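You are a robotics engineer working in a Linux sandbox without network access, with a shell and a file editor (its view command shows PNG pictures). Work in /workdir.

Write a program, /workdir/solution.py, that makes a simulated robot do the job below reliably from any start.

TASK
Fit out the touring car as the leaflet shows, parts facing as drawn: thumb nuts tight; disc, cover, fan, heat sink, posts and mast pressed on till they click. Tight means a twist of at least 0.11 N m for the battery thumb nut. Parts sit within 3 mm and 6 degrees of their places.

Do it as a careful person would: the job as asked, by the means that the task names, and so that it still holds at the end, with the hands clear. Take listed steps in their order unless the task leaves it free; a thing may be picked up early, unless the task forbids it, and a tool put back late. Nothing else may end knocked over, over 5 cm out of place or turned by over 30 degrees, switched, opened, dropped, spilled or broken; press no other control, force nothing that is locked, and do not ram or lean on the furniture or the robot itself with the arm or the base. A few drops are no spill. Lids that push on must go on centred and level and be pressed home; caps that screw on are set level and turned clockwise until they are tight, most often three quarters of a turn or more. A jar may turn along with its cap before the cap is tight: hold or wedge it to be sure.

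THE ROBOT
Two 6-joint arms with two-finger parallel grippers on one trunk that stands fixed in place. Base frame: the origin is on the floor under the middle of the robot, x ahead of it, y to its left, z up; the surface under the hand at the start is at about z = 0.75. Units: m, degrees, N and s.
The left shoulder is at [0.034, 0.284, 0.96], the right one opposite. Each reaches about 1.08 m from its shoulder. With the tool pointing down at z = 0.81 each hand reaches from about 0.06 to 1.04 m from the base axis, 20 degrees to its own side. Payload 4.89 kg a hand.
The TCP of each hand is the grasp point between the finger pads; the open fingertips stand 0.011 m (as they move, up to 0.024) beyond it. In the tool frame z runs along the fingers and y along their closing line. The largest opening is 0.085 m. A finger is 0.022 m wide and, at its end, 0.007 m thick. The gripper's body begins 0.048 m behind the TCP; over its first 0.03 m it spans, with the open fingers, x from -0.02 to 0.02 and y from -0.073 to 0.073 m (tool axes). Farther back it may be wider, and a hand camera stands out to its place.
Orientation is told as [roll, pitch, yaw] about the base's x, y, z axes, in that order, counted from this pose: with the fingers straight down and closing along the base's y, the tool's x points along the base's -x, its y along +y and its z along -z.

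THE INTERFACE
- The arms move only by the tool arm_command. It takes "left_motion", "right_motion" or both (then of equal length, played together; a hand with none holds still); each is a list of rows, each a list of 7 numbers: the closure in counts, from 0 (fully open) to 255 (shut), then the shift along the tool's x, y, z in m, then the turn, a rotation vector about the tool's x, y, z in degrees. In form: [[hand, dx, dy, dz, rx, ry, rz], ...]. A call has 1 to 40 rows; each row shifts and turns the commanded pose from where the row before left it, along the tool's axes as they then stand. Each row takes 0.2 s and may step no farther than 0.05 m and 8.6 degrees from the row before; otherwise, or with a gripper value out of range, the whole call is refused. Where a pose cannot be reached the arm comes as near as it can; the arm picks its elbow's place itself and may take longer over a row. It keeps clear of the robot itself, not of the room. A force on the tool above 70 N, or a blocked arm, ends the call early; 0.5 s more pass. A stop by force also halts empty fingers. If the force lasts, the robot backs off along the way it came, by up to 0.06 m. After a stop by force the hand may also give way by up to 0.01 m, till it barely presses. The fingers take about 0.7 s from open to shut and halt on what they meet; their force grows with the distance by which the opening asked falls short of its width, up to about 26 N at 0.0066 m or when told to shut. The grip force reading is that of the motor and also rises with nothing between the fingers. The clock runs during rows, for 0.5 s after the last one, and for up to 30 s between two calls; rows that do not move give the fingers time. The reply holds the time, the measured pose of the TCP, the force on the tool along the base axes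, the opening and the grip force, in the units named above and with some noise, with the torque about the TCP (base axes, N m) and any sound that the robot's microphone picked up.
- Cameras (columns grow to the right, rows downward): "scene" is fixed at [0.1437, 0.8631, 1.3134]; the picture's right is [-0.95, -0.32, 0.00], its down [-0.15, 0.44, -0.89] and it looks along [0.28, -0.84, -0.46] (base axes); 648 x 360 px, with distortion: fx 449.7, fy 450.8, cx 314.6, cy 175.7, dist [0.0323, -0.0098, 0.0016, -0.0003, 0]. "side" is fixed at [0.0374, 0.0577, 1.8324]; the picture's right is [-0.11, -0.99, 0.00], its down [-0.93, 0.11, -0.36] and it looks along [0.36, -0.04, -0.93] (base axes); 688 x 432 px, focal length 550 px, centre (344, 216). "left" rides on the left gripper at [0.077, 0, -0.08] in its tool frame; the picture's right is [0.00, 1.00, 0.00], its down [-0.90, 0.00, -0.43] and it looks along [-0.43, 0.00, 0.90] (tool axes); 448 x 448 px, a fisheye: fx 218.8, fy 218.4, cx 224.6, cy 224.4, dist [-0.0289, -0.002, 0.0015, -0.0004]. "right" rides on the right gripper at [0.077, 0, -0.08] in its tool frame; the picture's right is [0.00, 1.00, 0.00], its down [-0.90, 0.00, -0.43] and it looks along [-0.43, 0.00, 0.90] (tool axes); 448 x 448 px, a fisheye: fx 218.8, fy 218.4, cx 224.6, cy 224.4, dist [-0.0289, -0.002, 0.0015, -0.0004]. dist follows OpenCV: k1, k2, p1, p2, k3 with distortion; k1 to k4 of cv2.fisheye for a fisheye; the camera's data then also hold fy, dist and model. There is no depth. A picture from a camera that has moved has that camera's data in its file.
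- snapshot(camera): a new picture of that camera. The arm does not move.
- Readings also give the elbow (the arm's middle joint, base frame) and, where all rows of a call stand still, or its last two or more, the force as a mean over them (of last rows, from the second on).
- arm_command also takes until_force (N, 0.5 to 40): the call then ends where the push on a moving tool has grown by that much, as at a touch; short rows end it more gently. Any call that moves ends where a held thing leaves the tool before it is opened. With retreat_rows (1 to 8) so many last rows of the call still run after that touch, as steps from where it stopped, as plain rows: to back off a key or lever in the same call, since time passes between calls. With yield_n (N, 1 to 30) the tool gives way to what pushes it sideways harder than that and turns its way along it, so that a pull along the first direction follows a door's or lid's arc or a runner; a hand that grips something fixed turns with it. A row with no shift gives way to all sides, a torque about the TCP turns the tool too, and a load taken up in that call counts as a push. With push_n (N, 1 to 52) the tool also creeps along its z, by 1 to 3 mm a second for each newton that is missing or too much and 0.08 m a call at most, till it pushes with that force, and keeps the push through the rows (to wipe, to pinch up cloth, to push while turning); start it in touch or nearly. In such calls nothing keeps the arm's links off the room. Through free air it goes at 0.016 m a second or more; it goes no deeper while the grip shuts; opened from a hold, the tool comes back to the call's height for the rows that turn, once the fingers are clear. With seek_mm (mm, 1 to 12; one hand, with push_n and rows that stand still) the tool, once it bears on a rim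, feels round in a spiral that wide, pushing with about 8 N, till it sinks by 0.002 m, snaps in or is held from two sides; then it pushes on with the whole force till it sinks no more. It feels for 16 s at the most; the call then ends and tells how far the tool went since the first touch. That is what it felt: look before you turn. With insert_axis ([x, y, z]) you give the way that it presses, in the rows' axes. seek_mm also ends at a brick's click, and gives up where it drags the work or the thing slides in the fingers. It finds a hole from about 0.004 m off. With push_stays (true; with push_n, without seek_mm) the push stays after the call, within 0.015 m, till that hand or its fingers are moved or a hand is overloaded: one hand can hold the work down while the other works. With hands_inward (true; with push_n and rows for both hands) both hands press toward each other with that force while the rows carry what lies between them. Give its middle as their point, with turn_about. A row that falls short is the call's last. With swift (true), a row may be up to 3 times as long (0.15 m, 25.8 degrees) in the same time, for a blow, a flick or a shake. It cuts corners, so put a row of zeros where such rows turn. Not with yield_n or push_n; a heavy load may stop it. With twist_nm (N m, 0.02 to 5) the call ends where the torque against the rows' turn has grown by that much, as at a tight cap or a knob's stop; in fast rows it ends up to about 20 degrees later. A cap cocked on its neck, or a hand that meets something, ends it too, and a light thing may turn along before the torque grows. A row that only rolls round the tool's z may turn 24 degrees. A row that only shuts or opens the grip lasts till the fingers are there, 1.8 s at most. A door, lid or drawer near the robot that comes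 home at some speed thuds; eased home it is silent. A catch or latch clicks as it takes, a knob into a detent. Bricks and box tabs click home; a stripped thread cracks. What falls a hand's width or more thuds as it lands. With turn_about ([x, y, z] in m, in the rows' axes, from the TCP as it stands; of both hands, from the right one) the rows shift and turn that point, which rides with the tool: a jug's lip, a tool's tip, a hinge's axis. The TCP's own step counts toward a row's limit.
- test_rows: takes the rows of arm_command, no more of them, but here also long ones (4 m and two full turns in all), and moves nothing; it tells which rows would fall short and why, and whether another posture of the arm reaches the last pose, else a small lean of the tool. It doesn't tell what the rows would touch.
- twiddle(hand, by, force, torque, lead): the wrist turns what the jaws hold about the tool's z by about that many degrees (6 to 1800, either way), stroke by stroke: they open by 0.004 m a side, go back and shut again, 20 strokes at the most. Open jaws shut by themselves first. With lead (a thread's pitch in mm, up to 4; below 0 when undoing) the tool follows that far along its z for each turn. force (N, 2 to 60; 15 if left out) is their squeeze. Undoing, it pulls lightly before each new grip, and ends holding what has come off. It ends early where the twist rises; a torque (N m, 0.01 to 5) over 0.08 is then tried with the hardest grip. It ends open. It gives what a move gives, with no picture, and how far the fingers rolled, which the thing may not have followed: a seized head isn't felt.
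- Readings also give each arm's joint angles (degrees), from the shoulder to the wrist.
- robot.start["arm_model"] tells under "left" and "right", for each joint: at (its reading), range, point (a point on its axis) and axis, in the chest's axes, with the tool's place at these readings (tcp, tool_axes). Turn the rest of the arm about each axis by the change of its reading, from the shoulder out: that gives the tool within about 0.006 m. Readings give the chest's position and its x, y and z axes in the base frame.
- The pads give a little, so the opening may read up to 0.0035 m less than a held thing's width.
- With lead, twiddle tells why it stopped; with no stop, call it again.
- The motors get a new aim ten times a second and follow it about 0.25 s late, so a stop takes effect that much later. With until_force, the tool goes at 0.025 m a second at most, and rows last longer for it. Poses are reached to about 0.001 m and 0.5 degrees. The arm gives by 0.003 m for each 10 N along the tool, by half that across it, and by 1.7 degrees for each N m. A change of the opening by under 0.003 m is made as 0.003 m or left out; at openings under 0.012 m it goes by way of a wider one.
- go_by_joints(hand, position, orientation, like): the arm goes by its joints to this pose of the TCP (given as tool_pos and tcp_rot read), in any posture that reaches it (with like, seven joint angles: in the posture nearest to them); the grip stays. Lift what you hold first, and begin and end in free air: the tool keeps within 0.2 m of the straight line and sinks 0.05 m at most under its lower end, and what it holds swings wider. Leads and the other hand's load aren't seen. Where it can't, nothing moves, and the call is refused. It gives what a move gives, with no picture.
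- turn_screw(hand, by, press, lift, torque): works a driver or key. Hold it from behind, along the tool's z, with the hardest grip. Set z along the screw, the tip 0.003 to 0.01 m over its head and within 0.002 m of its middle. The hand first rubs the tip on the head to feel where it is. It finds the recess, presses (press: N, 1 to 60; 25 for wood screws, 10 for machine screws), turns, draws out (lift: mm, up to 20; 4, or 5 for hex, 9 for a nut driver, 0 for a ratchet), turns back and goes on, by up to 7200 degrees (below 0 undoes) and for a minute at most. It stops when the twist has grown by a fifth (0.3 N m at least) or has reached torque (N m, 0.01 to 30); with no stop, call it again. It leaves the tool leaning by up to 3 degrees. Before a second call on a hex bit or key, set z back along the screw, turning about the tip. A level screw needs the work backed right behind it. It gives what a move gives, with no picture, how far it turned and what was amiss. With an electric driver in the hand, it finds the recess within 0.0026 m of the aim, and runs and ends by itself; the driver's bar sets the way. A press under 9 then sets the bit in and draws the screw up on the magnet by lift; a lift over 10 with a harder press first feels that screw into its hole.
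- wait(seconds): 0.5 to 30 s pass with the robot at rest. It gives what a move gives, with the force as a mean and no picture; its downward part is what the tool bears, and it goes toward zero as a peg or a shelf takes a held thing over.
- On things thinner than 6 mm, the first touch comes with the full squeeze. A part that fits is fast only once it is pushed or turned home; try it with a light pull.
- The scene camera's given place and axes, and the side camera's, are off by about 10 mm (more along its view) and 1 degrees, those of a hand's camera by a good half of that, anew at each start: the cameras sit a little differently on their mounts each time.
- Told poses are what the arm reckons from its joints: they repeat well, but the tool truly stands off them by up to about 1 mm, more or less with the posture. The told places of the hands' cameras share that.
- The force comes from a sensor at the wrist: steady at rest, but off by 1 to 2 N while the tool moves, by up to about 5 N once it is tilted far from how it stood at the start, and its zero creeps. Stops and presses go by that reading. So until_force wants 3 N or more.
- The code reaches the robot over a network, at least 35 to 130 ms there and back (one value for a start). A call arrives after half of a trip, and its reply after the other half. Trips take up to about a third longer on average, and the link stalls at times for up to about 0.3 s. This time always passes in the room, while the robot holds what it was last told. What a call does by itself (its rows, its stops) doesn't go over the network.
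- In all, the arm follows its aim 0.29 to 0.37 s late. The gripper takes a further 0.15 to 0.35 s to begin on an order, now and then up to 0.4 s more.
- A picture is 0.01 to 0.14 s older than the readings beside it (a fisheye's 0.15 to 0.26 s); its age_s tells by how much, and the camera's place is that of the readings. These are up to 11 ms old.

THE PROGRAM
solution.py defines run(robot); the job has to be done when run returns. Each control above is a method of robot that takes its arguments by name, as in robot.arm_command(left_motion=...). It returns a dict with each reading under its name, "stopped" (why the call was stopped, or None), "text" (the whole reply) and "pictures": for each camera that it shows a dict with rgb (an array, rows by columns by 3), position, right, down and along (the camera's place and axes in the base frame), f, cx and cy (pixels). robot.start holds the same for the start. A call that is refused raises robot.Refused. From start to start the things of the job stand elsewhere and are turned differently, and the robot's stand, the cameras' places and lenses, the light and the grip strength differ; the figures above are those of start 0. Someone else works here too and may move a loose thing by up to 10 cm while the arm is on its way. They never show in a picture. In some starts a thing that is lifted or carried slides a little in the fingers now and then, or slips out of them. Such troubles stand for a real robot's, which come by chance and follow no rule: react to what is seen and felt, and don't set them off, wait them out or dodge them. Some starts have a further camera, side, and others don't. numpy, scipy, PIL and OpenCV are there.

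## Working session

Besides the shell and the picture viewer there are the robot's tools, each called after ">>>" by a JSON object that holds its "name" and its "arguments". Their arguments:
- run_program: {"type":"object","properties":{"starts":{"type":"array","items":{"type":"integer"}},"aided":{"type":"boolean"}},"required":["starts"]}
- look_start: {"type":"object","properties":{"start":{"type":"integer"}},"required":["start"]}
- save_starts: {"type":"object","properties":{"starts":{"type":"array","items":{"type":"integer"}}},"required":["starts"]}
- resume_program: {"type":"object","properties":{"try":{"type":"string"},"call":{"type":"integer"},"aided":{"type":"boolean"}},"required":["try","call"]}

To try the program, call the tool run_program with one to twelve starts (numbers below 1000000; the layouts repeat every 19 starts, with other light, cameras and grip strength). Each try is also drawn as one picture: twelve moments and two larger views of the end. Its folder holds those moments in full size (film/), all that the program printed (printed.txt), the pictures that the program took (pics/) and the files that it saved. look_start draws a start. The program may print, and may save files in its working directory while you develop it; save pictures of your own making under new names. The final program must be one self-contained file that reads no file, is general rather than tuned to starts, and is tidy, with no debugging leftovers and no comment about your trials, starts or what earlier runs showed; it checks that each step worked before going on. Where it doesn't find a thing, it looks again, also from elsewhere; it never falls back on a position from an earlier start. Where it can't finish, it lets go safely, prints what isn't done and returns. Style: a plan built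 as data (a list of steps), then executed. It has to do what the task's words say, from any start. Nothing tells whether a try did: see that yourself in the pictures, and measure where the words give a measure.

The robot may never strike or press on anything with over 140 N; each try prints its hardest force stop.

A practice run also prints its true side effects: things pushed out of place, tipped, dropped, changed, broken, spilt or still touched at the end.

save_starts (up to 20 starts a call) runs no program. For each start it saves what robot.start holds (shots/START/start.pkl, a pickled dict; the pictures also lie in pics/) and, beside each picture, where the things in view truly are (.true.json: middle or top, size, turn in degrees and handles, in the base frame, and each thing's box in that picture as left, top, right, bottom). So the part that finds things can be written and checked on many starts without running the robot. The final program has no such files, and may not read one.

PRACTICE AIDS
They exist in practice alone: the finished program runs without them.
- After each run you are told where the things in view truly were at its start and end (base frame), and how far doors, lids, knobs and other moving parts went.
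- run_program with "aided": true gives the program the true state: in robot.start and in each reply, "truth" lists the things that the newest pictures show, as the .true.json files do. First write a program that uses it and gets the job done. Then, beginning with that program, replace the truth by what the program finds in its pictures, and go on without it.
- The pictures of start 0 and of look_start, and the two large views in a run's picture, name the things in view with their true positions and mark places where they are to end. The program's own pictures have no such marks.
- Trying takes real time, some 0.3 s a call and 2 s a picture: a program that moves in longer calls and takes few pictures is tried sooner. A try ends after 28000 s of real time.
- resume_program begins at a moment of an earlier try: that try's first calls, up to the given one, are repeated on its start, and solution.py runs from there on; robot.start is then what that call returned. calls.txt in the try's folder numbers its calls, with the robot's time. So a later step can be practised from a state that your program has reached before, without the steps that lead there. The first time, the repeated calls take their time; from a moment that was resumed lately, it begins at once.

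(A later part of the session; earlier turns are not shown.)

```bash
cd /workdir && cat src/30_vision.py src/45_search.py
```

```text
# ---------------------------------------------------------------------------------------------
# Pictures and edge fitting
# ---------------------------------------------------------------------------------------------

CAMERA_MOUNT = pose_of([[0, -0.9026, -0.4305], [1, 0, 0], [0, -0.4305, 0.9026]], (76.9, 0, -78.8))
FIELD_OF_VIEW = 0.985


def hidden(eye, points, screens):
    """Which points lie behind one of the screens, given as solids with their poses."""
    rays, depths = unit(points - eye), length(points - eye)
    behind = np.zeros(len(points), bool)
    for solid, pose in screens:
        behind |= solid.cast(moved(inverse(pose), eye), rays @ pose[:3, :3])[0] < depths - 1
    return behind


class View:
    """A picture from a hand's fisheye camera, with the pose and opening of that hand."""

    def __init__(self, picture, arm):
        axes = np.stack([picture["right"], picture["down"], picture["along"]], 1)
        rotation = Rotation.from_matrix(axes @ CAMERA_MOUNT[:3, :3].T).as_matrix()
        self.arm, self.told = arm, pose_of(rotation, 1000 * arm.read("tool_pos"))
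        self.opening = round(arm.opening, 1)
        self.rgb = np.ascontiguousarray(picture["rgb"])
        self.focal = np.array([picture["f"], picture["fy"]])
        self.centre = np.array([picture["cx"], picture["cy"]])
        self.bend = np.asarray(picture["dist"], float)

    @property
    def tool(self):
        return self.arm.base @ self.told

    @property
    def camera(self):
        return self.tool @ self.arm.mount

    @property
    def hand(self):
        return hand_solid(self.opening), self.tool

    @property
    def eye(self):
        return self.camera[:3, 3]

    def stretch(self, angle):
        square, k = angle * angle, self.bend.tolist()
        return 1 + square * (k[0] + square * (k[1] + square * (k[2] + square * k[3])))

    def project(self, points):
        x, y, z = np.moveaxis(moved(inverse(self.camera).astype(np.result_type(points, np.float32)), points), -1, 0)
        radius = np.sqrt(x * x + y * y) + 1e-6
        angle = np.minimum(np.arctan2(radius, z), 1.5)
        scale, (fx, fy), (cx, cy) = angle * self.stretch(angle) / radius, self.focal.tolist(), self.centre.tolist()
        return np.stack([cx + fx * x * scale, cy + fy * y * scale], -1)

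    def rays(self, pixels):
        flat = (pixels - self.centre) / self.focal
        angle = radius = length(flat) + 1e-9
        for _ in range(4):
            angle = radius / self.stretch(angle)
        return np.c_[flat * (np.sin(angle) / radius)[:, None], np.cos(angle)] @ self.camera[:3, :3].T

    def slopes(self, points):
        """How far each point's pixel moves for a millimetre along x, y and z: (..., 3, 2)."""
        points = points[..., None, :]
        return (self.project(points + 0.1 * np.eye(3)) - self.project(points - 0.1 * np.eye(3))) / 0.2

    def covers(self, pixels, margin=0.0):
        return length((pixels - self.centre) / self.focal) < FIELD_OF_VIEW - margin

    def sample(self, pixels, image=None):
        flat = pixels.astype(np.float32).reshape(len(pixels), -1, 2)
        image = self.rgb.astype(np.float32) if image is None else image
        values = cv2.remap(image, flat, None, cv2.INTER_LINEAR, borderMode=cv2.BORDER_REPLICATE)
        return values.reshape(pixels.shape[:-1] + image.shape[2:])


class Contour:
    """The edges of a solid that a view should show, and the picture's contrast across them."""

    STEP = 0.5

    def __init__(self, view, solid, pose, screens=(), reach=5.0):
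        eye, rows = moved(inverse(pose), view.eye), solid.edges
        sight = unit(rows[:, :3] - eye)
        first, second = (sight * rows[:, 6:9]).sum(1) < 0, (sight * rows[:, 9:]).sum(1) < 0
        sharp = (rows[:, 6:9] * rows[:, 9:]).sum(1) < 0.8
        drawn = (first != second) | (sharp & first)
        drawn &= view.covers(view.project(moved(pose, rows[:, :3])), 0.03)
        rows, sight = rows[drawn], sight[drawn]

        depth = length(rows[:, :3] - eye)
        across = np.cross(sight, rows[:, 3:6])
        probes = [solid.cast(eye, unit(sight + sign * 0.002 * unit(across))) for sign in (1, -1)]
        (left, left_prism, left_normal), (right, right_prism, right_normal) = probes
        paints = [np.where(np.isfinite(left), solid.paints[left_prism], ""),
                  np.where(np.isfinite(right), solid.paints[right_prism], "")]
        plain = paints[0] == paints[1]
        flush = plain & ((left_normal * right_normal).sum(1) > 0.8)
        keep = (np.abs(np.minimum(left, right) - depth) < 1 + 0.012 * depth) & ~flush
        keep &= length(across) > 0.3
        keep[keep] = ~hidden(view.eye, moved(pose, rows[keep, :3]), screens)

        self.view, self.local, self.plain = view, rows[keep, :3], plain[keep]
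        self.paints = paints[0][keep], paints[1][keep]
        self.points = moved(pose, self.local)
        self.pixels, slopes = view.project(self.points), view.slopes(self.points)
        along = np.einsum("nk,nkj->nj", rows[keep, 3:6] @ pose[:3, :3].T, slopes)
        self.share = np.minimum(length(along) * solid.step / 3, 1) * np.where(self.plain, 0.4, 1)
        self.along = unit(along)
        self.normal = self.along[:, ::-1] * (1, -1)
        self.pull = np.einsum("nkj,nj->nk", slopes, self.normal)
        self.find_steps(reach)

    def find_steps(self, reach):
        """Look along each edge's normal for steps in colour: their offsets and strengths."""
        offsets = np.arange(-reach - 2 * self.STEP, reach + 2.1 * self.STEP, self.STEP)
        if not len(self.pixels):
            self.offsets = self.strengths = np.zeros((0, len(offsets) - 4))
            return
        lines = self.pixels[:, None] + offsets[:, None] * self.normal[:, None]
        colours = self.view.sample(lines[:, None] + np.array([-1.2, 0, 1.2])[:, None, None]
                                   * self.along[:, None, None]).mean(1)
        contrast = length(colours[:, 2:] - colours[:, :-2])
        before, peak, after = contrast[:, :-2], contrast[:, 1:-1], contrast[:, 2:]
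        bend = np.minimum(before + after - 2 * peak, -1e-6)
        self.offsets = offsets[2:-2] + self.STEP * np.clip((before - after) / (2 * bend), -0.5, 0.5)
        relative = peak / (6 + 0.06 * colours[:, 2:-2].mean(2))
        self.strengths = np.where((peak >= before) & (peak > after), relative ** 2 / (1 + relative ** 2), 0)
        self.strengths *= np.sqrt(peak / (peak.max(1, keepdims=True) + 1e-6))

    def match(self, travel, spread_px):
        """The offset of the likeliest step from each edge once that has travelled, and its weight."""
        misses = self.offsets - travel[:, None]
        weights = self.strengths * np.exp(-0.5 * np.square(misses / spread_px))
        rows, best = np.arange(len(misses)), weights.argmax(1)
        return misses[rows, best], weights[rows, best] * self.share

    def support(self):
        """How much of the contour lies on steps in the picture, and how much there is of it."""
        return self.match(np.zeros(len(self.pixels)), 0.8)[1].sum(), self.share.sum()


def solve_steps(contours, jacobians, stiffness, pull, spreads):
    """The change of some unknowns that lays contours on the steps, against a linear prior."""
    change = np.zeros(len(stiffness))
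    for spread_px in spreads:
        matrix, vector = stiffness.copy(), pull - stiffness @ change
        for contour, jacobian in zip(contours, jacobians):
            misses, weights = contour.match(jacobian @ change, spread_px)
            weighted = jacobian.T * weights / (0.4 + 0.3 * spread_px) ** 2
            matrix += weighted @ jacobian
            vector += weighted @ misses
        change = change + np.linalg.solve(matrix + 1e-3 * np.eye(len(change)), vector)
    return change, matrix


def twist_jacobian(contour, frame):
    """Pixels across each edge for a shift (mm) along and a turn (degrees) about a frame's axes."""
    pull, arms = contour.pull @ frame[:3, :3], moved(inverse(frame), contour.points)
    return np.c_[pull, np.radians(np.cross(arms, pull))]


def twisted(pose, twist):
    return pose @ shift(*twist[:3]) @ turn(twist[3:])


def twist_between(a, b):
    relative = inverse(a) @ b
    return np.r_[relative[:3, 3], rotation_vector(relative)]


def refine(solid, pose, views, screens, spreads=(3.0, 1.5, 0.8), doubt=(10,) * 3 + (30,) * 3, axes=None):
    """Fit a pose to the edges in the views; doubt bounds its change along the axes of a frame."""
    axes = placed(pose if axes is None else axes, pose[:3, 3])
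    stiffness, frame, held = np.diag(1 / np.square(doubt)), axes, inverse(axes) @ pose
    for spread_px in spreads:
        contours = [Contour(view, solid, frame @ held, screens(view), 2 * spread_px + 1) for view in views]
        change, _ = solve_steps(contours, [twist_jacobian(c, frame) for c in contours], stiffness,
                                stiffness @ twist_between(frame, axes), spread_px * np.array([1, 0.8, 0.7, 0.7]))
        frame = twisted(frame, change)
    return frame @ held


# ---------------------------------------------------------------------------------------------
# Finding parts
# ---------------------------------------------------------------------------------------------

SIGHT_LINES = Rotation.random(150, random_state=0).apply(Z)
FACES_UP = [SAME, turn(X, 180), turn(X, 90), turn(X, -90), turn(Y, 90), turn(Y, -90)]
# The share of its edges that a find needs, a view's say against a mark, and the seeds for each part.
SEARCH_ROUNDS = (0.57, 2, 1), (0.55, 2, 2), (0.5, 1, 2), (0.44, 0.4, 3), (0.42, 0.2, 4), (0.36, 1, 4)


class Skin:
    """Points on a kind's faces and edges, and the directions from which each is in sight."""

    def __init__(self, kind, count):
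        solid = kind.solid
        self.step = step = round(np.sqrt(solid.skin(solid.step)[0][:, 6].sum() / count), 1)
        rows, paints = solid.skin(step)
        self.points, self.normals, self.areas = np.float32(rows[:, :3]), np.float32(rows[:, 3:6]), rows[:, 6]
        self.paints = np.array([list(PAINTS).index(paint) for paint in paints])
        self.open = self.in_sight(solid, self.points) | (SIGHT_LINES @ self.normals.T < 0.05)

        rows = np.float32([[*(a + share * (b - a)), *((b - a) / len(shares)), *first, *second]
                           for prism in solid.prisms for a, b, first, second in prism.edges() if length(b - a) > 0.6
                           for shares in [spread(length(b - a) / (1.3 * step))] for share in shares])
        rows = rows[solid.outermost(rows[:, :3], -0.3)]
        self.rims, self.runs, self.faces = rows[:, :3], rows[:, 3:6], (rows[:, 6:9], rows[:, 9:])
        self.sharp = (self.faces[0] * self.faces[1]).sum(1) < 0.8
        self.rims_open = self.in_sight(solid, self.rims + 0.7 * unit(sum(self.faces)))

    @staticmethod
    def in_sight(solid, points):
        return np.array([~hidden(500 * line, points, [(solid, SAME)]) for line in SIGHT_LINES])

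    def likeness(self, poses, evidence):
        """For each pose, the summed log odds of the pixels that the part would cover, and their number."""
        rotations, places = np.float32(poses[:, :3, :3]), np.float32(poses[:, None, :3, 3])
        points = self.points @ rotations.transpose(0, 2, 1) + places
        total = count = 0
        for witness in evidence:
            odds, seen, distances = witness.weigh(points, self.paints)
            eyes = ((np.float32(witness.view.eye) - places) @ rotations)[:, 0]
            facing = np.maximum(eyes @ self.normals.T - (self.points * self.normals).sum(1), 0)
            pixels = facing * (seen & self.open[(eyes @ SIGHT_LINES.T).argmax(1)]) / distances ** 3
            weights = self.areas * witness.view.focal.prod()
            total, count = total + (pixels * odds) @ weights, count + pixels @ weights
        return total, count

    def score(self, poses, evidence, doubt):
        """How well each pose agrees with the colours and edges in the views; doubt is what an edge costs."""
        rotations, places = np.float32(poses[:, :3, :3]), np.float32(poses[:, None, :3, 3])
        points, runs = (rows @ rotations.transpose(0, 2, 1) for rows in (self.rims, self.runs))
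        points += places
        total = self.likeness(poses, evidence)[0] / 25
        for witness in evidence:
            eyes = ((np.float32(witness.view.eye) - places) @ rotations)[:, 0]
            first, second = (eyes @ normals.T > (self.rims * normals).sum(1) for normals in self.faces)
            drawn = ((first != second) | (self.sharp & first)) & self.rims_open[(eyes @ SIGHT_LINES.T).argmax(1)]
            shown, lengths = witness.trace(points[drawn], runs[drawn])
            total += np.bincount(np.nonzero(drawn)[0], (shown - doubt) * lengths, len(poses))
        return total


skin_of = lru_cache(maxsize=None)(Skin)


def alike(kind, a, b):
    """The angle between two poses of a part, leaving out the turns that keep its shape."""
    return min(angle_between(a @ like, b) for like in kind.turns)


def distinct(kind, poses):
    kept = []
    for pose in poses:
        if all(alike(kind, pose, other) > 12 or length((pose - other)[:3, 3]) > 3 for other in kept):
            kept.append(pose)
    return kept


@lru_cache(maxsize=None)
def resting_turns(kind):
    """The distinct ways in which a part can lie with one of its axes upright."""
    turns = [turn(Z, heading) @ face_up for heading, face_up in product(range(0, 360, 20), FACES_UP)]
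    return np.array(distinct(kind, [pose for pose in turns
                                    if kind is MAST or np.ptp(moved(pose, kind.solid.corners)[:, 2]) < 62]))


def squared(kind, pose):
    """The like pose of a round part in which its x axis is level."""
    if kind.axis is None:
        return pose
    level = np.cross(pose[:3, :3] @ kind.axis, Z)
    return pose @ turn(kind.axis, signed_angle(X, level @ pose[:3, :3], kind.axis)) if length(level) > 0.2 else pose


def lettered(kind, pose, views):
    """The like pose of a round part in which its lettering lies where the views show it."""
    angles = np.arange(-180, 180)
    normals = np.c_[np.sin(np.radians(angles)), 0 * angles, np.cos(np.radians(angles))]
    letters = np.any([(angles >= start) & (angles <= end) for start, end in kind.lettering], 0)
    rows = np.array([-11, -10, -6.5, -5.5, -4.5, -3.5, 1, 2])
    points, votes = moved(pose, 18 * normals[:, None] + rows[:, None] * Y), np.zeros(len(angles))
    for view in views:
        red, green, _ = np.moveaxis(view.sample(view.project(points)), -1, 0)
        plain = [0, 1, -2, -1]
        contrast = (red[:, 2:-2].mean(1) - red[:, plain].mean(1)) / ((green - red)[:, plain].mean(1) + 20)
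        facing = (unit(view.eye - points[:, 4]) * (normals @ pose[:3, :3].T)).sum(1)
        clear = (facing > 0.3) & ((green - red)[:, plain].mean(1) > 15) & ~hidden(view.eye, points[:, 4], [view.hand])
        votes += clear * facing * (np.clip(contrast / 0.3, 0, 1) - 0.4)
    scores = np.array([votes @ np.roll(letters, angle) for angle in angles])
    best = angles[scores > scores.max() - 0.8]
    return pose @ turn(Y, np.degrees(np.angle(np.exp(1j * np.radians(best)).sum())))


@dataclass
class Fit:
    """A pose with what speaks for it: the log odds of its pixels and the edges found, and their counts."""
    pose: np.ndarray
    odds: float
    pixels: float
    found: float
    edges: float

    @property
    def score(self):
        return self.odds / 25 + 2.5 * self.found - 1.15 * self.edges

    @property
    def support(self):
        return self.found / (self.edges + 10) * (self.odds > 0)


@dataclass
class Finder:
    """Fits a kind of part to some views, among known things and on a floor of known heights."""
    kind: Kind
    evidence: list
    things: list
    floor: object = ground

    def gaps_below(self, poses):
        points = np.vstack([skin_of(self.kind, 250).points, self.kind.solid.corners])
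        points = points @ poses[:, :3, :3].transpose(0, 2, 1) + poses[:, None, :3, 3]
        return (points[..., 2] - self.floor(points)).min(1)

    def climb(self, poses, steps, doubt, tries=10):
        """Improve each pose by random steps that shrink; tell the poses, the best first."""
        skin, count = skin_of(self.kind, 250), len(poses)
        levers = np.array([length(np.cross(skin.points, axis)).max() for axis in (X, Y, Z)])
        for step in steps:
            trials = np.repeat(poses, tries, 0)
            twists = RANDOM.normal(0, step, (len(trials), 6)) * (RANDOM.random((len(trials), 6)) < 0.5)
            twists[::tries] = 0
            trials[:, :3, 3] += (trials[:, :3, :3] @ twists[:, :3, None])[..., 0]
            trials[:, :3, :3] = trials[:, :3, :3] @ Rotation.from_rotvec(twists[:, 3:] / levers).as_matrix()
            gaps = self.gaps_below(trials)
            trials[:, 2, 3] -= np.where(np.arange(len(trials)) % tries > tries / 3, gaps, np.minimum(gaps, 0))
            scores = skin.score(trials, self.evidence, doubt).reshape(count, tries)
            poses = trials[np.arange(count) * tries + scores.argmax(1)]
        return poses[np.argsort(-scores.max(1))]

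    def likely_poses(self, place, count):
        """Some poses near a place that fit the views, the best first."""
        turns, radius = resting_turns(self.kind), self.kind.solid.radius
        poses, step = np.repeat(turns, 700 // len(turns), 0), 2.5 + 0.1 * radius
        poses[:, :3, 3] = place + RANDOM.normal(0, 2 + 0.2 * radius, (len(poses), 3))
        poses[:, 2, 3] -= self.gaps_below(poses)
        scores = skin_of(self.kind, 250).score(poses, self.evidence, 0.1).reshape(len(turns), -1)
        poses = poses.reshape(len(turns), -1, 4, 4)[np.arange(len(turns)), scores.argmax(1)]
        poses = self.climb(poses[np.argsort(-scores.max(1))[:4 * count]], np.geomspace(step, step / 2, 6), 0.1)
        return self.climb(poses[:count], np.geomspace(step * 0.7, 0.4, 22), 0.25)

    def polish(self, pose, spreads=(2.0, 1.2, 0.8), **bounds):
        """Lay a pose on the edges in the views, and judge it."""
        def screens(view):
            return self.things + [view.hand, (BOARD_TOP, SAME)]

        solid, views = self.kind.solid, [witness.view for witness in self.evidence]
        pose = refine(solid, pose, views, screens, spreads, **bounds)
        (odds,), (pixels,) = skin_of(self.kind, 1200).likeness(pose[None], self.evidence)
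        found, edges = np.sum([Contour(view, solid, pose, screens(view), 2).support() for view in views], 0)
        return Fit(pose, odds, pixels, found, edges)

    def locate(self, expected):
        """The best fit near an expected pose, after comparing it with the same shape turned over and about."""
        kind = self.kind
        poses = distinct(kind, self.likely_poses(expected[:3, 3], 8))[:3]
        turned = distinct(kind, [poses[0] @ spin @ face_up for face_up in FACES_UP for spin in FOUR_WAYS])[1:]
        poses += list(self.climb(np.array(turned), np.geomspace(2, 0.4, 8), 0.3)[:3])
        return max(map(self.polish, distinct(kind, poses) + [expected]), key=lambda fit: fit.score)

    def in_fingers(self, tool, hold):
        """The hold on a part as one view shows it: the pads leave it free to slide and turn between them."""
        expected, pads = tool @ inverse(hold), tool @ shift(z=15)
        poses = np.array([pads @ shift(x, 0, z) @ turn(Y, angle) @ inverse(pads) @ expected for x, z, angle in
                          product(np.arange(-10, 11, 2), np.arange(-4, 15, 2), range(-40, 41, 8))])
        scores = skin_of(self.kind, 250).score(poses, self.evidence, 0.25)
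        usual, *others = (self.polish(pose, doubt=(3, 0.3, 3, 0.5, 8, 0.5), axes=tool)
                          for pose in [expected] + distinct(self.kind, poses[np.argsort(-scores)[:12]])[:3])
        fit = max([usual] + [fit for fit in others if fit.score > usual.score + 6], key=lambda fit: fit.score)
        x, _, z, _, angle, _ = twist_between(pads, fit.pose @ inverse(expected) @ pads)
        across, along = 0.79 * x + 0.61 * z, 0.79 * z - 0.61 * x
        slid = np.hypot(np.hypot(across / 1.3, along / 4), angle / 6) > 1
        note(f"      hand: {fit.support:.2f} usual={fit is usual} across {across:.1f} along {along:.1f} turn {angle:.1f} slid={slid}")
        return inverse(fit.pose) @ tool if slid and fit.support > 0.25 else hold


def witnesses(evidence, place, count):
    """The views that show a place best."""
    def merit(witness):
        *_, seen, distances = witness.lookup(place + 12 * np.array([0 * X, X, -X, Y, -Y]))
        return seen.mean() / distances[0] ** 2

    return [witness for witness in sorted(evidence, key=merit, reverse=True)[:count] if merit(witness) > 0]


def overlaps(kind, pose, things):
    """Whether a part in this pose would stand partly inside something else."""
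    points = moved(pose, skin_of(kind, 250).points)
    return any((solid.clearance(moved(inverse(other), points)) < -2).mean() > 0.06 for solid, other in things)


def plan_grid(xs, ys, z):
    return np.stack(np.meshgrid(xs, ys, [z], indexing="ij"), -1)[:, :, 0]


def mark_maps(evidence, paints, dissent, floor, step=3.0):
    """A plan of the table and how strongly the views show each paint there; dissent caps one view's say against."""
    plan = plan_grid(np.arange(*TABLE[0], step), np.arange(-380, TABLE[1][1] + 20, step), 0)
    indices, heights, maps = np.array([list(PAINTS).index(paint) for paint in paints]), floor(plan + 200 * Z), []
    for height in (6, 18, 45):
        plan[..., 2] = heights + height
        votes, counts = np.zeros((len(paints), *plan.shape[:2]), np.float32), np.ones(plan.shape[:2], np.float32)
        for witness in evidence:
            near = length(plan - witness.view.eye) < 400
            odds, seen, _ = witness.weigh(np.float32(plan[near]), indices[:, None])
            votes[:, near] += seen * np.maximum(odds, -dissent)
            counts[near] += seen
        maps.append(np.maximum(votes / counts, 0))
    plan[..., 2] = heights + 10
    return plan, dict(zip(paints, np.max(maps, 0)))


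def peaks(votes, size):
    """The cells of the strongest patches of about a size (in cells) on a map."""
    smooth = cv2.GaussianBlur(votes, (0, 0), size / 4)
    cells = np.argwhere((smooth == cv2.dilate(smooth, np.ones((2 * int(size / 2) + 1,) * 2))) & (smooth > 0.02))
    return sorted(map(tuple, cells), key=lambda cell: -smooth[cell])[:20]


def find_parts(scene, views, floor=ground, rounds=SEARCH_ROUNDS):
    """Give the missing parts the poses that explain the most of the views, the plainest finds first."""
    evidence, queue, tried = [Evidence(view, scene.things()) for view in views], [], []

    def consider(kind, place):
        tried.append((kind, place))
        finder = Finder(kind, witnesses(evidence, place, 5), scene.things(), floor)
        if finder.evidence:
            queue.append((finder.polish(finder.likely_poses(place, 5)[0], (1.5, 0.8)), kind, finder.evidence))

    for least, dissent, seeds in rounds:
        missing = [part for part in scene.parts if part.pose is None]
        kinds = [part.kind for part in missing]
        if not kinds:
            break
        plan, maps = mark_maps(evidence, sorted({paint for kind in kinds for paint in kind.marks}), dissent, floor)
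        for kind in dict.fromkeys(kinds):
            for paint in kind.marks[:seeds]:
                places = [plan[cell] for cell in peaks(maps[paint], kind.solid.radius / 3)]
                places = [place for place in places if all(k is not kind or length(place - p) > 9 for k, p in tried)]
                for place in places[:kinds.count(kind) * seeds]:
                    consider(kind, place)
        doubtful = []
        while queue:
            entry = fit, kind, near = queue.pop(int(np.argmax([entry[0].score for entry in queue])))
            part = next((part for part in missing if part.kind is kind and part.pose is None), None)
            left = skin_of(kind, 1200).likeness(fit.pose[None], near)[1][0] / (fit.pixels + 1)
            if part is None or left < 0.5 or overlaps(kind, fit.pose, scene.things()):
                continue
            if any(length(fit.pose[:3, 3] - place) < 8 for place in part.mirages):
                continue
            if fit.support < least:
                doubtful.append(entry)
                continue
            part.pose = fit.pose
            for witness in evidence:
                witness.set_aside(kind.solid, fit.pose)
        queue += doubtful
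```

```bash
cd /workdir && cat src/35_colour.py; cat dev/lg.py; cat build.py; cat tmp/kv.py; cat tmp/why.py; cat dev/tools.py | head -120
```

```text
# ---------------------------------------------------------------------------------------------
# Colours: how much likelier a pixel is to show a paint than whatever lies behind it
# ---------------------------------------------------------------------------------------------

# Each paint's red, green and blue as multiples of the board's in the same camera, how deeply it
# falls into shade, and its gloss.
PAINTS = {
    "amber": (1.18, 0.59, 0.22, 0.43, 0.17), "black": (0.30, 0.29, 0.28, 0.29, 0.16),
    "blue": (0.42, 0.74, 1.30, 0.23, 0.11), "brass": (1.63, 1.18, 0.35, 0.45, 0.18),
    "coral": (1.38, 0.39, 0.31, 0.33, 0.17), "cream": (1.23, 1.11, 0.93, 0.31, 0.32),
    "foam": (0.70, 0.67, 0.69, 0.27, 0.06), "green": (0.38, 0.88, 0.48, 0.22, 0.19),
    "ivory": (1.23, 1.09, 0.97, 0.27, 0.48), "orange": (1.59, 0.82, 0.31, 0.17, 0.19),
    "purple": (0.60, 0.24, 0.73, 0.42, 0.07), "red": (1.50, 0.27, 0.23, 0.29, 0.09),
    "ruby": (1.29, 0.15, 0.08, 0.54, 0.21), "shade": (0.39, 0.33, 0.30, 0.63, 0.32),
    "steel": (0.96, 0.94, 0.84, 0.28, 0.38), "teal": (0.35, 1.03, 1.04, 0.26, 0.19),
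    "white": (1.56, 1.42, 1.32, 0.21, 0.25), "yellow": (1.47, 1.15, 0.17, 0.42, 0.17),
}
GAMMA = 2.2
DAYLIGHT = np.array((1.08, 1.0, 0.95))
RANDOM = np.random.default_rng(0)


def colour_codes(colours):
    levels = np.clip(colours, 0, 255).astype(np.uint16) >> 3
    return levels[..., 0] << 10 | levels[..., 1] << 5 | levels[..., 2]


def density(colours):
    """How often each colour code turns up among some colours, smoothed."""
    counts = np.bincount(colour_codes(colours), minlength=1 << 15).astype(np.float32)
    return gaussian_filter(counts.reshape(32, 32, 32), 0.6, mode="nearest").ravel() / max(len(colours), 1)


class Backdrop:
    """What a view would show of the bench and some things: a coarse map of depth and of surface."""

    CELL = 4
    SURFACES = OTHER, WOOD, MAT, BOARD, CAR, FIXTURE, LEAFLET = range(7)

    def __init__(self, view, things):
        rows, columns = (np.arange((self.CELL - 1) / 2, size, self.CELL) for size in view.rgb.shape[:2])
        pixels = np.stack(np.meshgrid(columns, rows), -1).reshape(-1, 2)
        rays = view.rays(pixels)
        on_board, on_table = (view.eye + rays * ((z - view.eye[2]) / np.minimum(rays[:, 2:], -1e-3))
                              for z in (0, TABLE_TOP))
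        surfaces = np.select([within(on_board, BOARD), within(on_table, MAT), within(on_table, TABLE)],
                             [self.BOARD, self.MAT, self.WOOD], self.OTHER)
        depths = np.where(view.covers(pixels, 0.02), np.inf, 0)
        own = {CAR: self.CAR, FIXTURES: self.FIXTURE, LEAFLET: self.LEAFLET}
        for solid, pose in things + [view.hand]:
            eye, local = moved(inverse(pose), view.eye), rays @ pose[:3, :3]
            distance = solid.cast(eye, local)[0]
            surfaces[distance < depths] = own.get(solid, self.OTHER)
            depths = np.where(np.isfinite(distance) & (solid is BIN), 0, np.minimum(depths, distance))
        self.surfaces = surfaces.reshape(len(rows), -1).astype(np.uint8)
        self.depths = depths.reshape(len(rows), -1).astype(np.float32)

    def full_size(self, cells):
        return np.repeat(np.repeat(cells, self.CELL, 0), self.CELL, 1)


class Palette:
    """How the paints and the bench's surfaces look in one camera, learnt from its own views."""

    def __init__(self, views, things):
        backdrops = [Backdrop(view, things) for view in views]
        colours = np.array([view.rgb[2::Backdrop.CELL, 2::Backdrop.CELL] for view in views])
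        surfaces = np.array([np.where(backdrop.depths > 0, backdrop.surfaces, -1) for backdrop in backdrops])
        self.board = np.median(colours[surfaces == Backdrop.BOARD], 0)
        self.surfaces = []
        for surface in Backdrop.SURFACES:
            seen = colours[surfaces == surface]
            shaded = seen * RANDOM.uniform(0.5, 1.1, (len(seen), 1))
            self.surfaces.append(0.8 * density(seen) + 0.2 * density(shaded) + 1e-5)
        self.paints = np.array([self.painted(*paint) for paint in PAINTS.values()])

    def painted(self, red, green, blue, shading, gloss, count=20000):
        light = 1.25 * np.exp(-RANDOM.gamma(2, shading, (count, 1)))
        shine = DAYLIGHT * RANDOM.gamma(2, gloss, (count, 1))
        tinted = light * (np.power((red, green, blue), GAMMA) + shine ** GAMMA) ** (1 / GAMMA)
        return density(self.board * tinted * RANDOM.lognormal(0, 0.03, (count, 3)) + RANDOM.normal(0, 4, (count, 3)))


def ridge_maps(rgb, count=8):
    """For edges that run in each of some directions, how near each pixel is to one: from 0 to 255."""
    image = cv2.GaussianBlur(rgb.astype(np.float32), (0, 0), 0.9)
    across, down = cv2.Sobel(image, -1, 1, 0, ksize=1), cv2.Sobel(image, -1, 0, 1, ksize=1)
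    xx, xy, yy = (cv2.transform(a * b, np.ones((1, 3))) for a, b in ((across, across), (across, down), (down, down)))
    contrast = np.sqrt(xx + yy)
    sharp = np.maximum(contrast - 0.7 * cv2.blur(contrast, (7, 7)), 0) / (3 + 0.03 * image.mean(2))
    strength, heading = sharp ** 2 / (1 + sharp ** 2), np.arctan2(2 * xy, xx - yy) / 2
    maps = [strength * np.square(np.square(np.square(np.sin(heading - angle)))) for angle in
            np.float32(np.arange(count) * np.pi / count)]
    return np.uint8([np.minimum(cv2.GaussianBlur(m, (0, 0), 1.2) * 380, 255) for m in maps])


class Evidence:
    """One view, weighed pixel by pixel against the bench as it would look without the part sought."""

    def __init__(self, view, things):
        self.view, self.palette, self.codes = view, view.arm.palette, colour_codes(view.rgb)
        backdrop, nearby = Backdrop(view, things), np.ones((3, 3), np.uint8)
        self.depths = backdrop.full_size(cv2.erode(backdrop.depths, nearby))
        self.usual = np.max([backdrop.full_size(cv2.dilate(np.uint8(backdrop.surfaces == surface), nearby))
                             * table[self.codes] for surface, table in enumerate(self.palette.surfaces)], 0)
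        self.ridges = ridge_maps(view.rgb)

    def set_aside(self, solid, pose):
        """Leave out the pixels that a known part accounts for."""
        pixels = self.view.project(moved(pose, solid.cloud)).round().astype(np.int32)
        mask = cv2.fillConvexPoly(np.zeros(self.depths.shape, np.uint8), cv2.convexHull(pixels), 1)
        self.depths[cv2.dilate(mask, np.ones((3, 3), np.uint8)) > 0] = 0

    def lookup(self, points):
        """The points' pixels and their indices, whether the points can be seen, and their distances."""
        (height, width), pixels = self.codes.shape, self.view.project(points) + 0.5
        index = np.int32(pixels[..., 1].clip(0, height - 1)) * width + np.int32(pixels[..., 0].clip(0, width - 1))
        eye = self.view.eye.astype(points.dtype)
        rays = points - eye
        distances, low = length(rays), points[..., 2] < -1
        seen = distances < self.depths.take(index) + 3
        seen[low] &= ~within(eye - rays[low] * (eye[2] / rays[low][:, 2:]), BOARD)
        return pixels, index, seen, distances

    def weigh(self, points, paints):
        """The log odds that points have these paints, whether they can be seen, and their distances."""
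        _, index, seen, distances = self.lookup(points)
        odds = self.palette.paints[paints, self.codes.take(index)] / self.usual.take(index)
        return np.log(np.minimum(0.12 + odds, 20)), seen, distances

    def trace(self, points, runs):
        """How well short runs of edge show in the view, and their lengths there."""
        pixels, index, seen, _ = self.lookup(points)
        runs = self.view.project(points + runs) + 0.5 - pixels
        count = len(self.ridges)
        headings = np.int32(np.arctan2(runs[:, 1], runs[:, 0]) * (count / np.pi) + count + 0.5) % count
        return self.ridges.take(headings * self.codes.size + index) / 255, length(runs) * seen
"""lg.py RUN_START [name-or-call [last call]]: compact log"""
import sys,re
L=[l.rstrip() for l in open(f'/workdir/runs/{sys.argv[1].replace("_","_start")}/log.txt')]
a=sys.argv[2:] ; out=[]; on=not a; prev=None
for l in L:
    m=re.match(r'(\d+) (\d+) (.*)',l)
    if not m:
        if on: out.append(l)
        continue
    n,t,s=int(m[1]),m[2],m[3]; head=not s.startswith(' ')
    if a and a[0].isdigit(): on=int(a[0])<=n<=int(a[1])
    elif a and head: on=any(s.startswith(x) for x in a)
    if not on or s==prev: continue
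    prev=s
    s=re.sub(r'\s+',' ',s).strip().replace('[ ','[').replace(' ]',']'); s=re.sub(r'\.(?=[ \]])','',s).replace('-0 ','0 ').replace('-0]','0]')
    for x,y in (('it sank and bears again, or is held from two sides','SANK'),('until_force','uf'),('push_n','push'),('seek_mm','seek'),(' usual=True',''),(' usual=False',' OTHER'),(' slid=False',''),('slid=True','SLID'),('across ',''),('along ',''),('turn ',''),('seats=True','SEAT'),('seats=False','SPOT'),('the twist at the wrist rose to the torque asked for','TIGHT'),(' arm did not arrive',''),('odds ','o'),(' TOUCH',''),('took: left','took'),('width ','w')): s=s.replace(x,y)
    s=re.sub(r'> uf=\d+ z=\S+ (F=\[[^\]]*\]) w=\S+',r'T\1',s); s=re.sub(r'(took \S+ \S+) \[.*',r'\1',s)
    if 'SEAT' in s: s=s[:s.index(' to ')]
    out.append((f'\n#{n} t{t} ' if head else f'\n {n} ' if s.startswith('seen') else '| ')+s)
print(' '.join(out))
import glob,sys
src=''.join(open(f).read() for f in sorted(glob.glob('/workdir/src/*.py'))).rstrip()+'\n'
open('/workdir/dev/lib.py','w').write(src)
if len(sys.argv)>1:
    extra='' if sys.argv[1]=='final' else '\n\n'+''.join(open(f).read() for f in sys.argv[1:])
    open('/workdir/solution.py','w').write(src+extra)
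from tools import *
# kv.py run:call ... [-n no dots] [-sSIZE]
rows=[]; size=None; dots='-n' not in sys.argv; row=[]
for a in sys.argv[1:]:
    if a.startswith('-s'): size=float(a[2:])
for a in sys.argv[1:]:
    if a[0]=='-': continue
    run,call=a.split(':'); V,S,p,D=kept(run,call); T=logged_pose(run,call); T=p.pose if T is None else T
    for v in V[:3]:
        im=overlay(v,[(p.kind.solid,T)],T[:3,3],size or 2*p.kind.solid.radius+30,n=240,screens=S.things(p)+[v.hand],dots=dots)
        cv2.putText(im,a,(2,12),0,.4,(0,255,255)); row.append(im)
sheet([row[i:i+6] for i in range(0,len(row),6)],'tmp/o.png')
from grip import *
import collections
def setup14(run,call):
    V,S,p,D=kept(run,call); R=FakeRobot(int(run.split('_')[1])); c=Cell(R,S)
    for a in c.arms: a.base,a.mount=D['arms'][a.side]; a.reading={**a.reading,**D['readings'][a.side]}
    T=logged_pose(run,call); p.pose=squared(p.kind,T)
    return c,p
if __name__=='__main__':
  for a in sys.argv[1:]:
    c,p=setup14(*a.split(':')); st=next(s for s in PLAN if s.kind is p.kind); t=time.time()
    for arm in c.arms:
        g=plan_move(c.planners[arm],p,seat_of(st),0)
        print(a,p.kind.name,arm.side,g and (g.seats,gs(p,g),show_pose(p.pose@g.hold)),f'{time.time()-t:.0f}s')
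import sys,os; sys.path.insert(0,'/workdir/dev')
os.environ['OPENBLAS_NUM_THREADS']='1'
from lib import *
import pickle, time
KINDS = (MOTOR, CONTROLLER, RECEIVER, SERVO, HEAT_SINK, FAN, COVER, DISC, FOAM, TRANSPONDER, BATTERY, PLATE, STRAP, MAST, NUT, POST)
np.set_printoptions(suppress=True,linewidth=170,precision=2)
class FakeArm:
    def __init__(s,side,base=SAME,mount=CAMERA_MOUNT): s.side,s.base,s.mount=side,base,mount
    def read(s,n): return np.array(s.reading[f'{s.side}_{n}'],float)
    @property
    def opening(s): return 1000*float(s.read('width'))
def load(run,cal=None,base=SAME):
    L=pickle.load(open(f'/workdir/runs/{run}/log.pkl','rb')); out=[]
    C=pickle.load(open(f'/workdir/runs/{cal}/calib.pkl','rb')) if cal else dict(left=np.zeros(6),right=np.zeros(6))
    A={h:FakeArm(h,base,CAMERA_MOUNT@shift(*(1000*C[h][:3]))@turn(np.degrees(C[h][3:]))) for h in ('left','right')}
    for l in L:
        h=list(l['pictures'])[0]; A[h].reading=l
        v=View(l['pictures'][h],A[h]); v.side=h
        v.tag=l['tag']; out.append(v)
    return out
T0=shift(543.2,25,766)@turn(Z,89.94)
def nearest(V,c,k):
    c=np.array(c,float); s=[]
    for v in V:
        uv=v.project(c); ok=length(uv-224)<190 and (uv[1]<250 or (uv[1]<320 and abs(uv[0]-224)<40 and v.opening>80))
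        s.append(length(c-v.eye) if ok else 9e9)
    return [V[i] for i in np.argsort(s)[:k] if s[i]<9e9]
def gam(i,g=0.75): return (255*(i/255.)**g).astype(np.uint8)
def overlay(v,items,c,size,n=300,screens=(),dots=True):
    c=np.array(c,float); uv=v.project(c); half=max(8,int(size/2/length(c-v.eye)*219)); k=n/(2*half)
    o=np.round(uv)-half
    M=np.array([[k,0,-k*o[0]],[0,k,-k*o[1]]]); im=gam(cv2.warpAffine(v.rgb[:,:,::-1].copy(),M,(n,n),flags=cv2.INTER_CUBIC))
    for solid,pose in items:
        ct=Contour(v,solid,pose,screens)
        m,w=ct.match(np.zeros(len(ct.pixels)),0.8)
        for p,ww,sh in zip(ct.pixels,w,ct.share):
            q=(p-o)*k
            if dots: cv2.circle(im,(int(q[0]*8),int(q[1]*8)),7,(0,255,0) if ww>0.35*sh else (0,0,255),-1,cv2.LINE_AA,3)
    return im
def sheet(rows,f):
    w=max(len(r) for r in rows)
    cv2.imwrite(f,np.vstack([np.hstack(list(r)+[r[0]*0]*(w-len(r))) for r in rows]))
def fit_params(make,params,insts,free=None,spreads=(3,2,1.2,0.8,0.8),sd=3.0,doubt=(10,10,10,30,30,30),per_view=0.0,screens=lambda v:(),step=1.0):
    """insts: list of [pose, views]; fits poses and shared dims"""
    names=list(free if free is not None else params); p0=dict(params); P=dict(params)
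    for sp in spreads:
        S=Solid(make(**P),step); D=[]
        base=np.vstack([np.array([[*a,*b] for a,b,_,_ in pr.edges()]) for pr in S.prisms])
        for nme in names:
            S2=make(**{**P,nme:P[nme]+0.01}); D.append((np.vstack([np.array([[*a,*b] for a,b,_,_ in pr.edges()]) for pr in S2])-base)/0.01)
        D=np.array(D).reshape(len(names),len(base),6); nv=sum(len(vs) for _,vs in insts) if per_view else 0
        n=len(names)+6*len(insts)+2*nv; cs=[];Js=[];iv=0
        ab=base[:,3:]-base[:,:3]; ll=(ab*ab).sum(1)+1e-9
        for i,(pose,vs) in enumerate(insts):
            for v in vs:
                c=Contour(v,S,pose,screens(v),2*sp+1); J=np.zeros((len(c.pixels),n))
                J[:,len(names)+6*i:len(names)+6*i+6]=twist_jacobian(c,pose)
                if len(c.pixels):
                    t=np.clip((c.local@ab.T-(base[:,:3]*ab).sum(1))/ll,0,1)
                    d2=(c.local**2).sum(1)[:,None]-2*(c.local@base[:,:3].T+t*(c.local@ab.T))+(base[:,:3]**2).sum(1)+2*t*(base[:,:3]*ab).sum(1)+t*t*ll
                    e=d2.argmin(1); tt=t[np.arange(len(e)),e][:,None]
                    dP=D[:,e,:3]*(1-tt)+D[:,e,3:]*tt
                    J[:,:len(names)]=(dP*(c.pull@pose[:3,:3])).sum(2).T
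                    if per_view: J[:,n-2*nv+2*iv:n-2*nv+2*iv+2]=c.normal
                iv+=1; cs.append(c);Js.append(J)
        st=np.diag(1/np.square(np.r_[[sd]*len(names),list(doubt)*len(insts),[per_view]*2*nv]))
        pull=np.zeros(n); pull[:len(names)]=[(p0[k]-P[k])/sd**2 for k in names]
        ch,M=solve_steps(cs,Js,st,pull,sp*np.array([1,.8,.7,.7]))
        for j,k in enumerate(names): P[k]+=ch[j]
        for i,I in enumerate(insts): I[0]=twisted(I[0],ch[len(names)+6*i:len(names)+6*i+6])
    s=np.sqrt(np.diag(np.linalg.inv(M)))
    print(' '.join(f'{k}={P[k]:.2f}'+('?' if s[j]>0.25 else '') for j,k in enumerate(names)))
    return P,Solid(make(**P),step)
def show_pose(T): return f'{T[:3,3]} rot {Rotation.from_matrix(T[:3,:3]).as_euler("xyz",degrees=True)}'
def note(*a): pass
def load_views(run,name='views.pkl'):
    D=pickle.load(open(f'/workdir/runs/{run}/{name}','rb')); A={h:FakeArm(h,*x) for h,x in D['arms'].items()}; V=[]
    for d in D['views']:
        v=View.__new__(View); v.__dict__.update(d); v.arm=A[d['side']]; V.append(v)
    D['A']=A
    return V,D
NAMES={'car servo':SERVO,'car receiver':RECEIVER,'car speed controller':CONTROLLER,'car motor':MOTOR,'race battery':BATTERY,'battery strap':STRAP,'foam bumper':FOAM,'bumper plate':PLATE,'lap transponder':TRANSPONDER,'servo disc':DISC,'receiver cover':COVER,'cooling fan':FAN,'motor heat sink':HEAT_SINK,'battery thumb nut':NUT,'body shell post':POST}
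RUNS=[0,1,2,5,7,9,12,14,16,17,18,3]
def truths(T,base): return [(NAMES[t['name']],base@shift(*(1000*np.array(t['centre'])))@turn(Z,t['yaw']),t['tilt']) for t in T if t['name'] in NAMES]
import lib,glob
lib.note=note; lib.KEEP=lambda *a:None; lib.show_pose=show_pose; lib.DEBUG=lambda *a:None
def kept(run,call):
    """keep file at or just before a call: (views, scene, part, D)"""
    d=f'/workdir/runs/{run.replace("_","_start")}/keep'; fs=[f for f in sorted(glob.glob(d+'/[0-9]*.pkl')) if int(os.path.basename(f)[:4])<=int(call)]
    D=pickle.load(open(fs[-1],'rb')); A={h:FakeArm(h,*x) for h,x in D['arms'].items()}; V=[]
    P=pickle.load(open(d+'/pal.pkl','rb'))
    for h,a in A.items():
        if P[h]: a.palette=Palette.__new__(Palette); a.palette.__dict__.update(P[h])
    for x in D['views']:
        v=View.__new__(View); v.__dict__.update(x); v.rgb=cv2.imdecode(x['png'],1); v.arm=A[x['side']]; V.append(v)
    S=Scene([Part(KINDS[k],T) for k,T in D['parts']],D['leaflet']); D['tag']=fs[-1][-9:-4]; D['file']=fs[-1]
    if D['index'] is not None: p=S.parts[D['index']]
    elif D['kind'] is not None:
        p=Part(KINDS[D['kind']],D['pose']); ps=[q for q in S.parts if q.kind is p.kind]
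        S.parts=[q for q in S.parts if q.kind is not p.kind or len(ps)>1]
    else: p=None
    return V,S,p,D
def finder_of(V,S,p):
    th=S.things(p); return Finder(p.kind,[Evidence(v,th) for v in V],th,ground if p.place[2]<DECK_TOP else S.tops(p))
def logged_pose(run,call):
    import re
    for l in open(f'/workdir/runs/{run.replace("_","_start")}/log.txt'):
        if l.startswith(f'{call} ') and ' seen ' in l:
            a,b=[np.array(x.split(),float) for x in re.findall(r'\[([^\]]*)\]',l)]
            return pose_of(Rotation.from_euler('xyz',b,degrees=True).as_matrix(),a)
```

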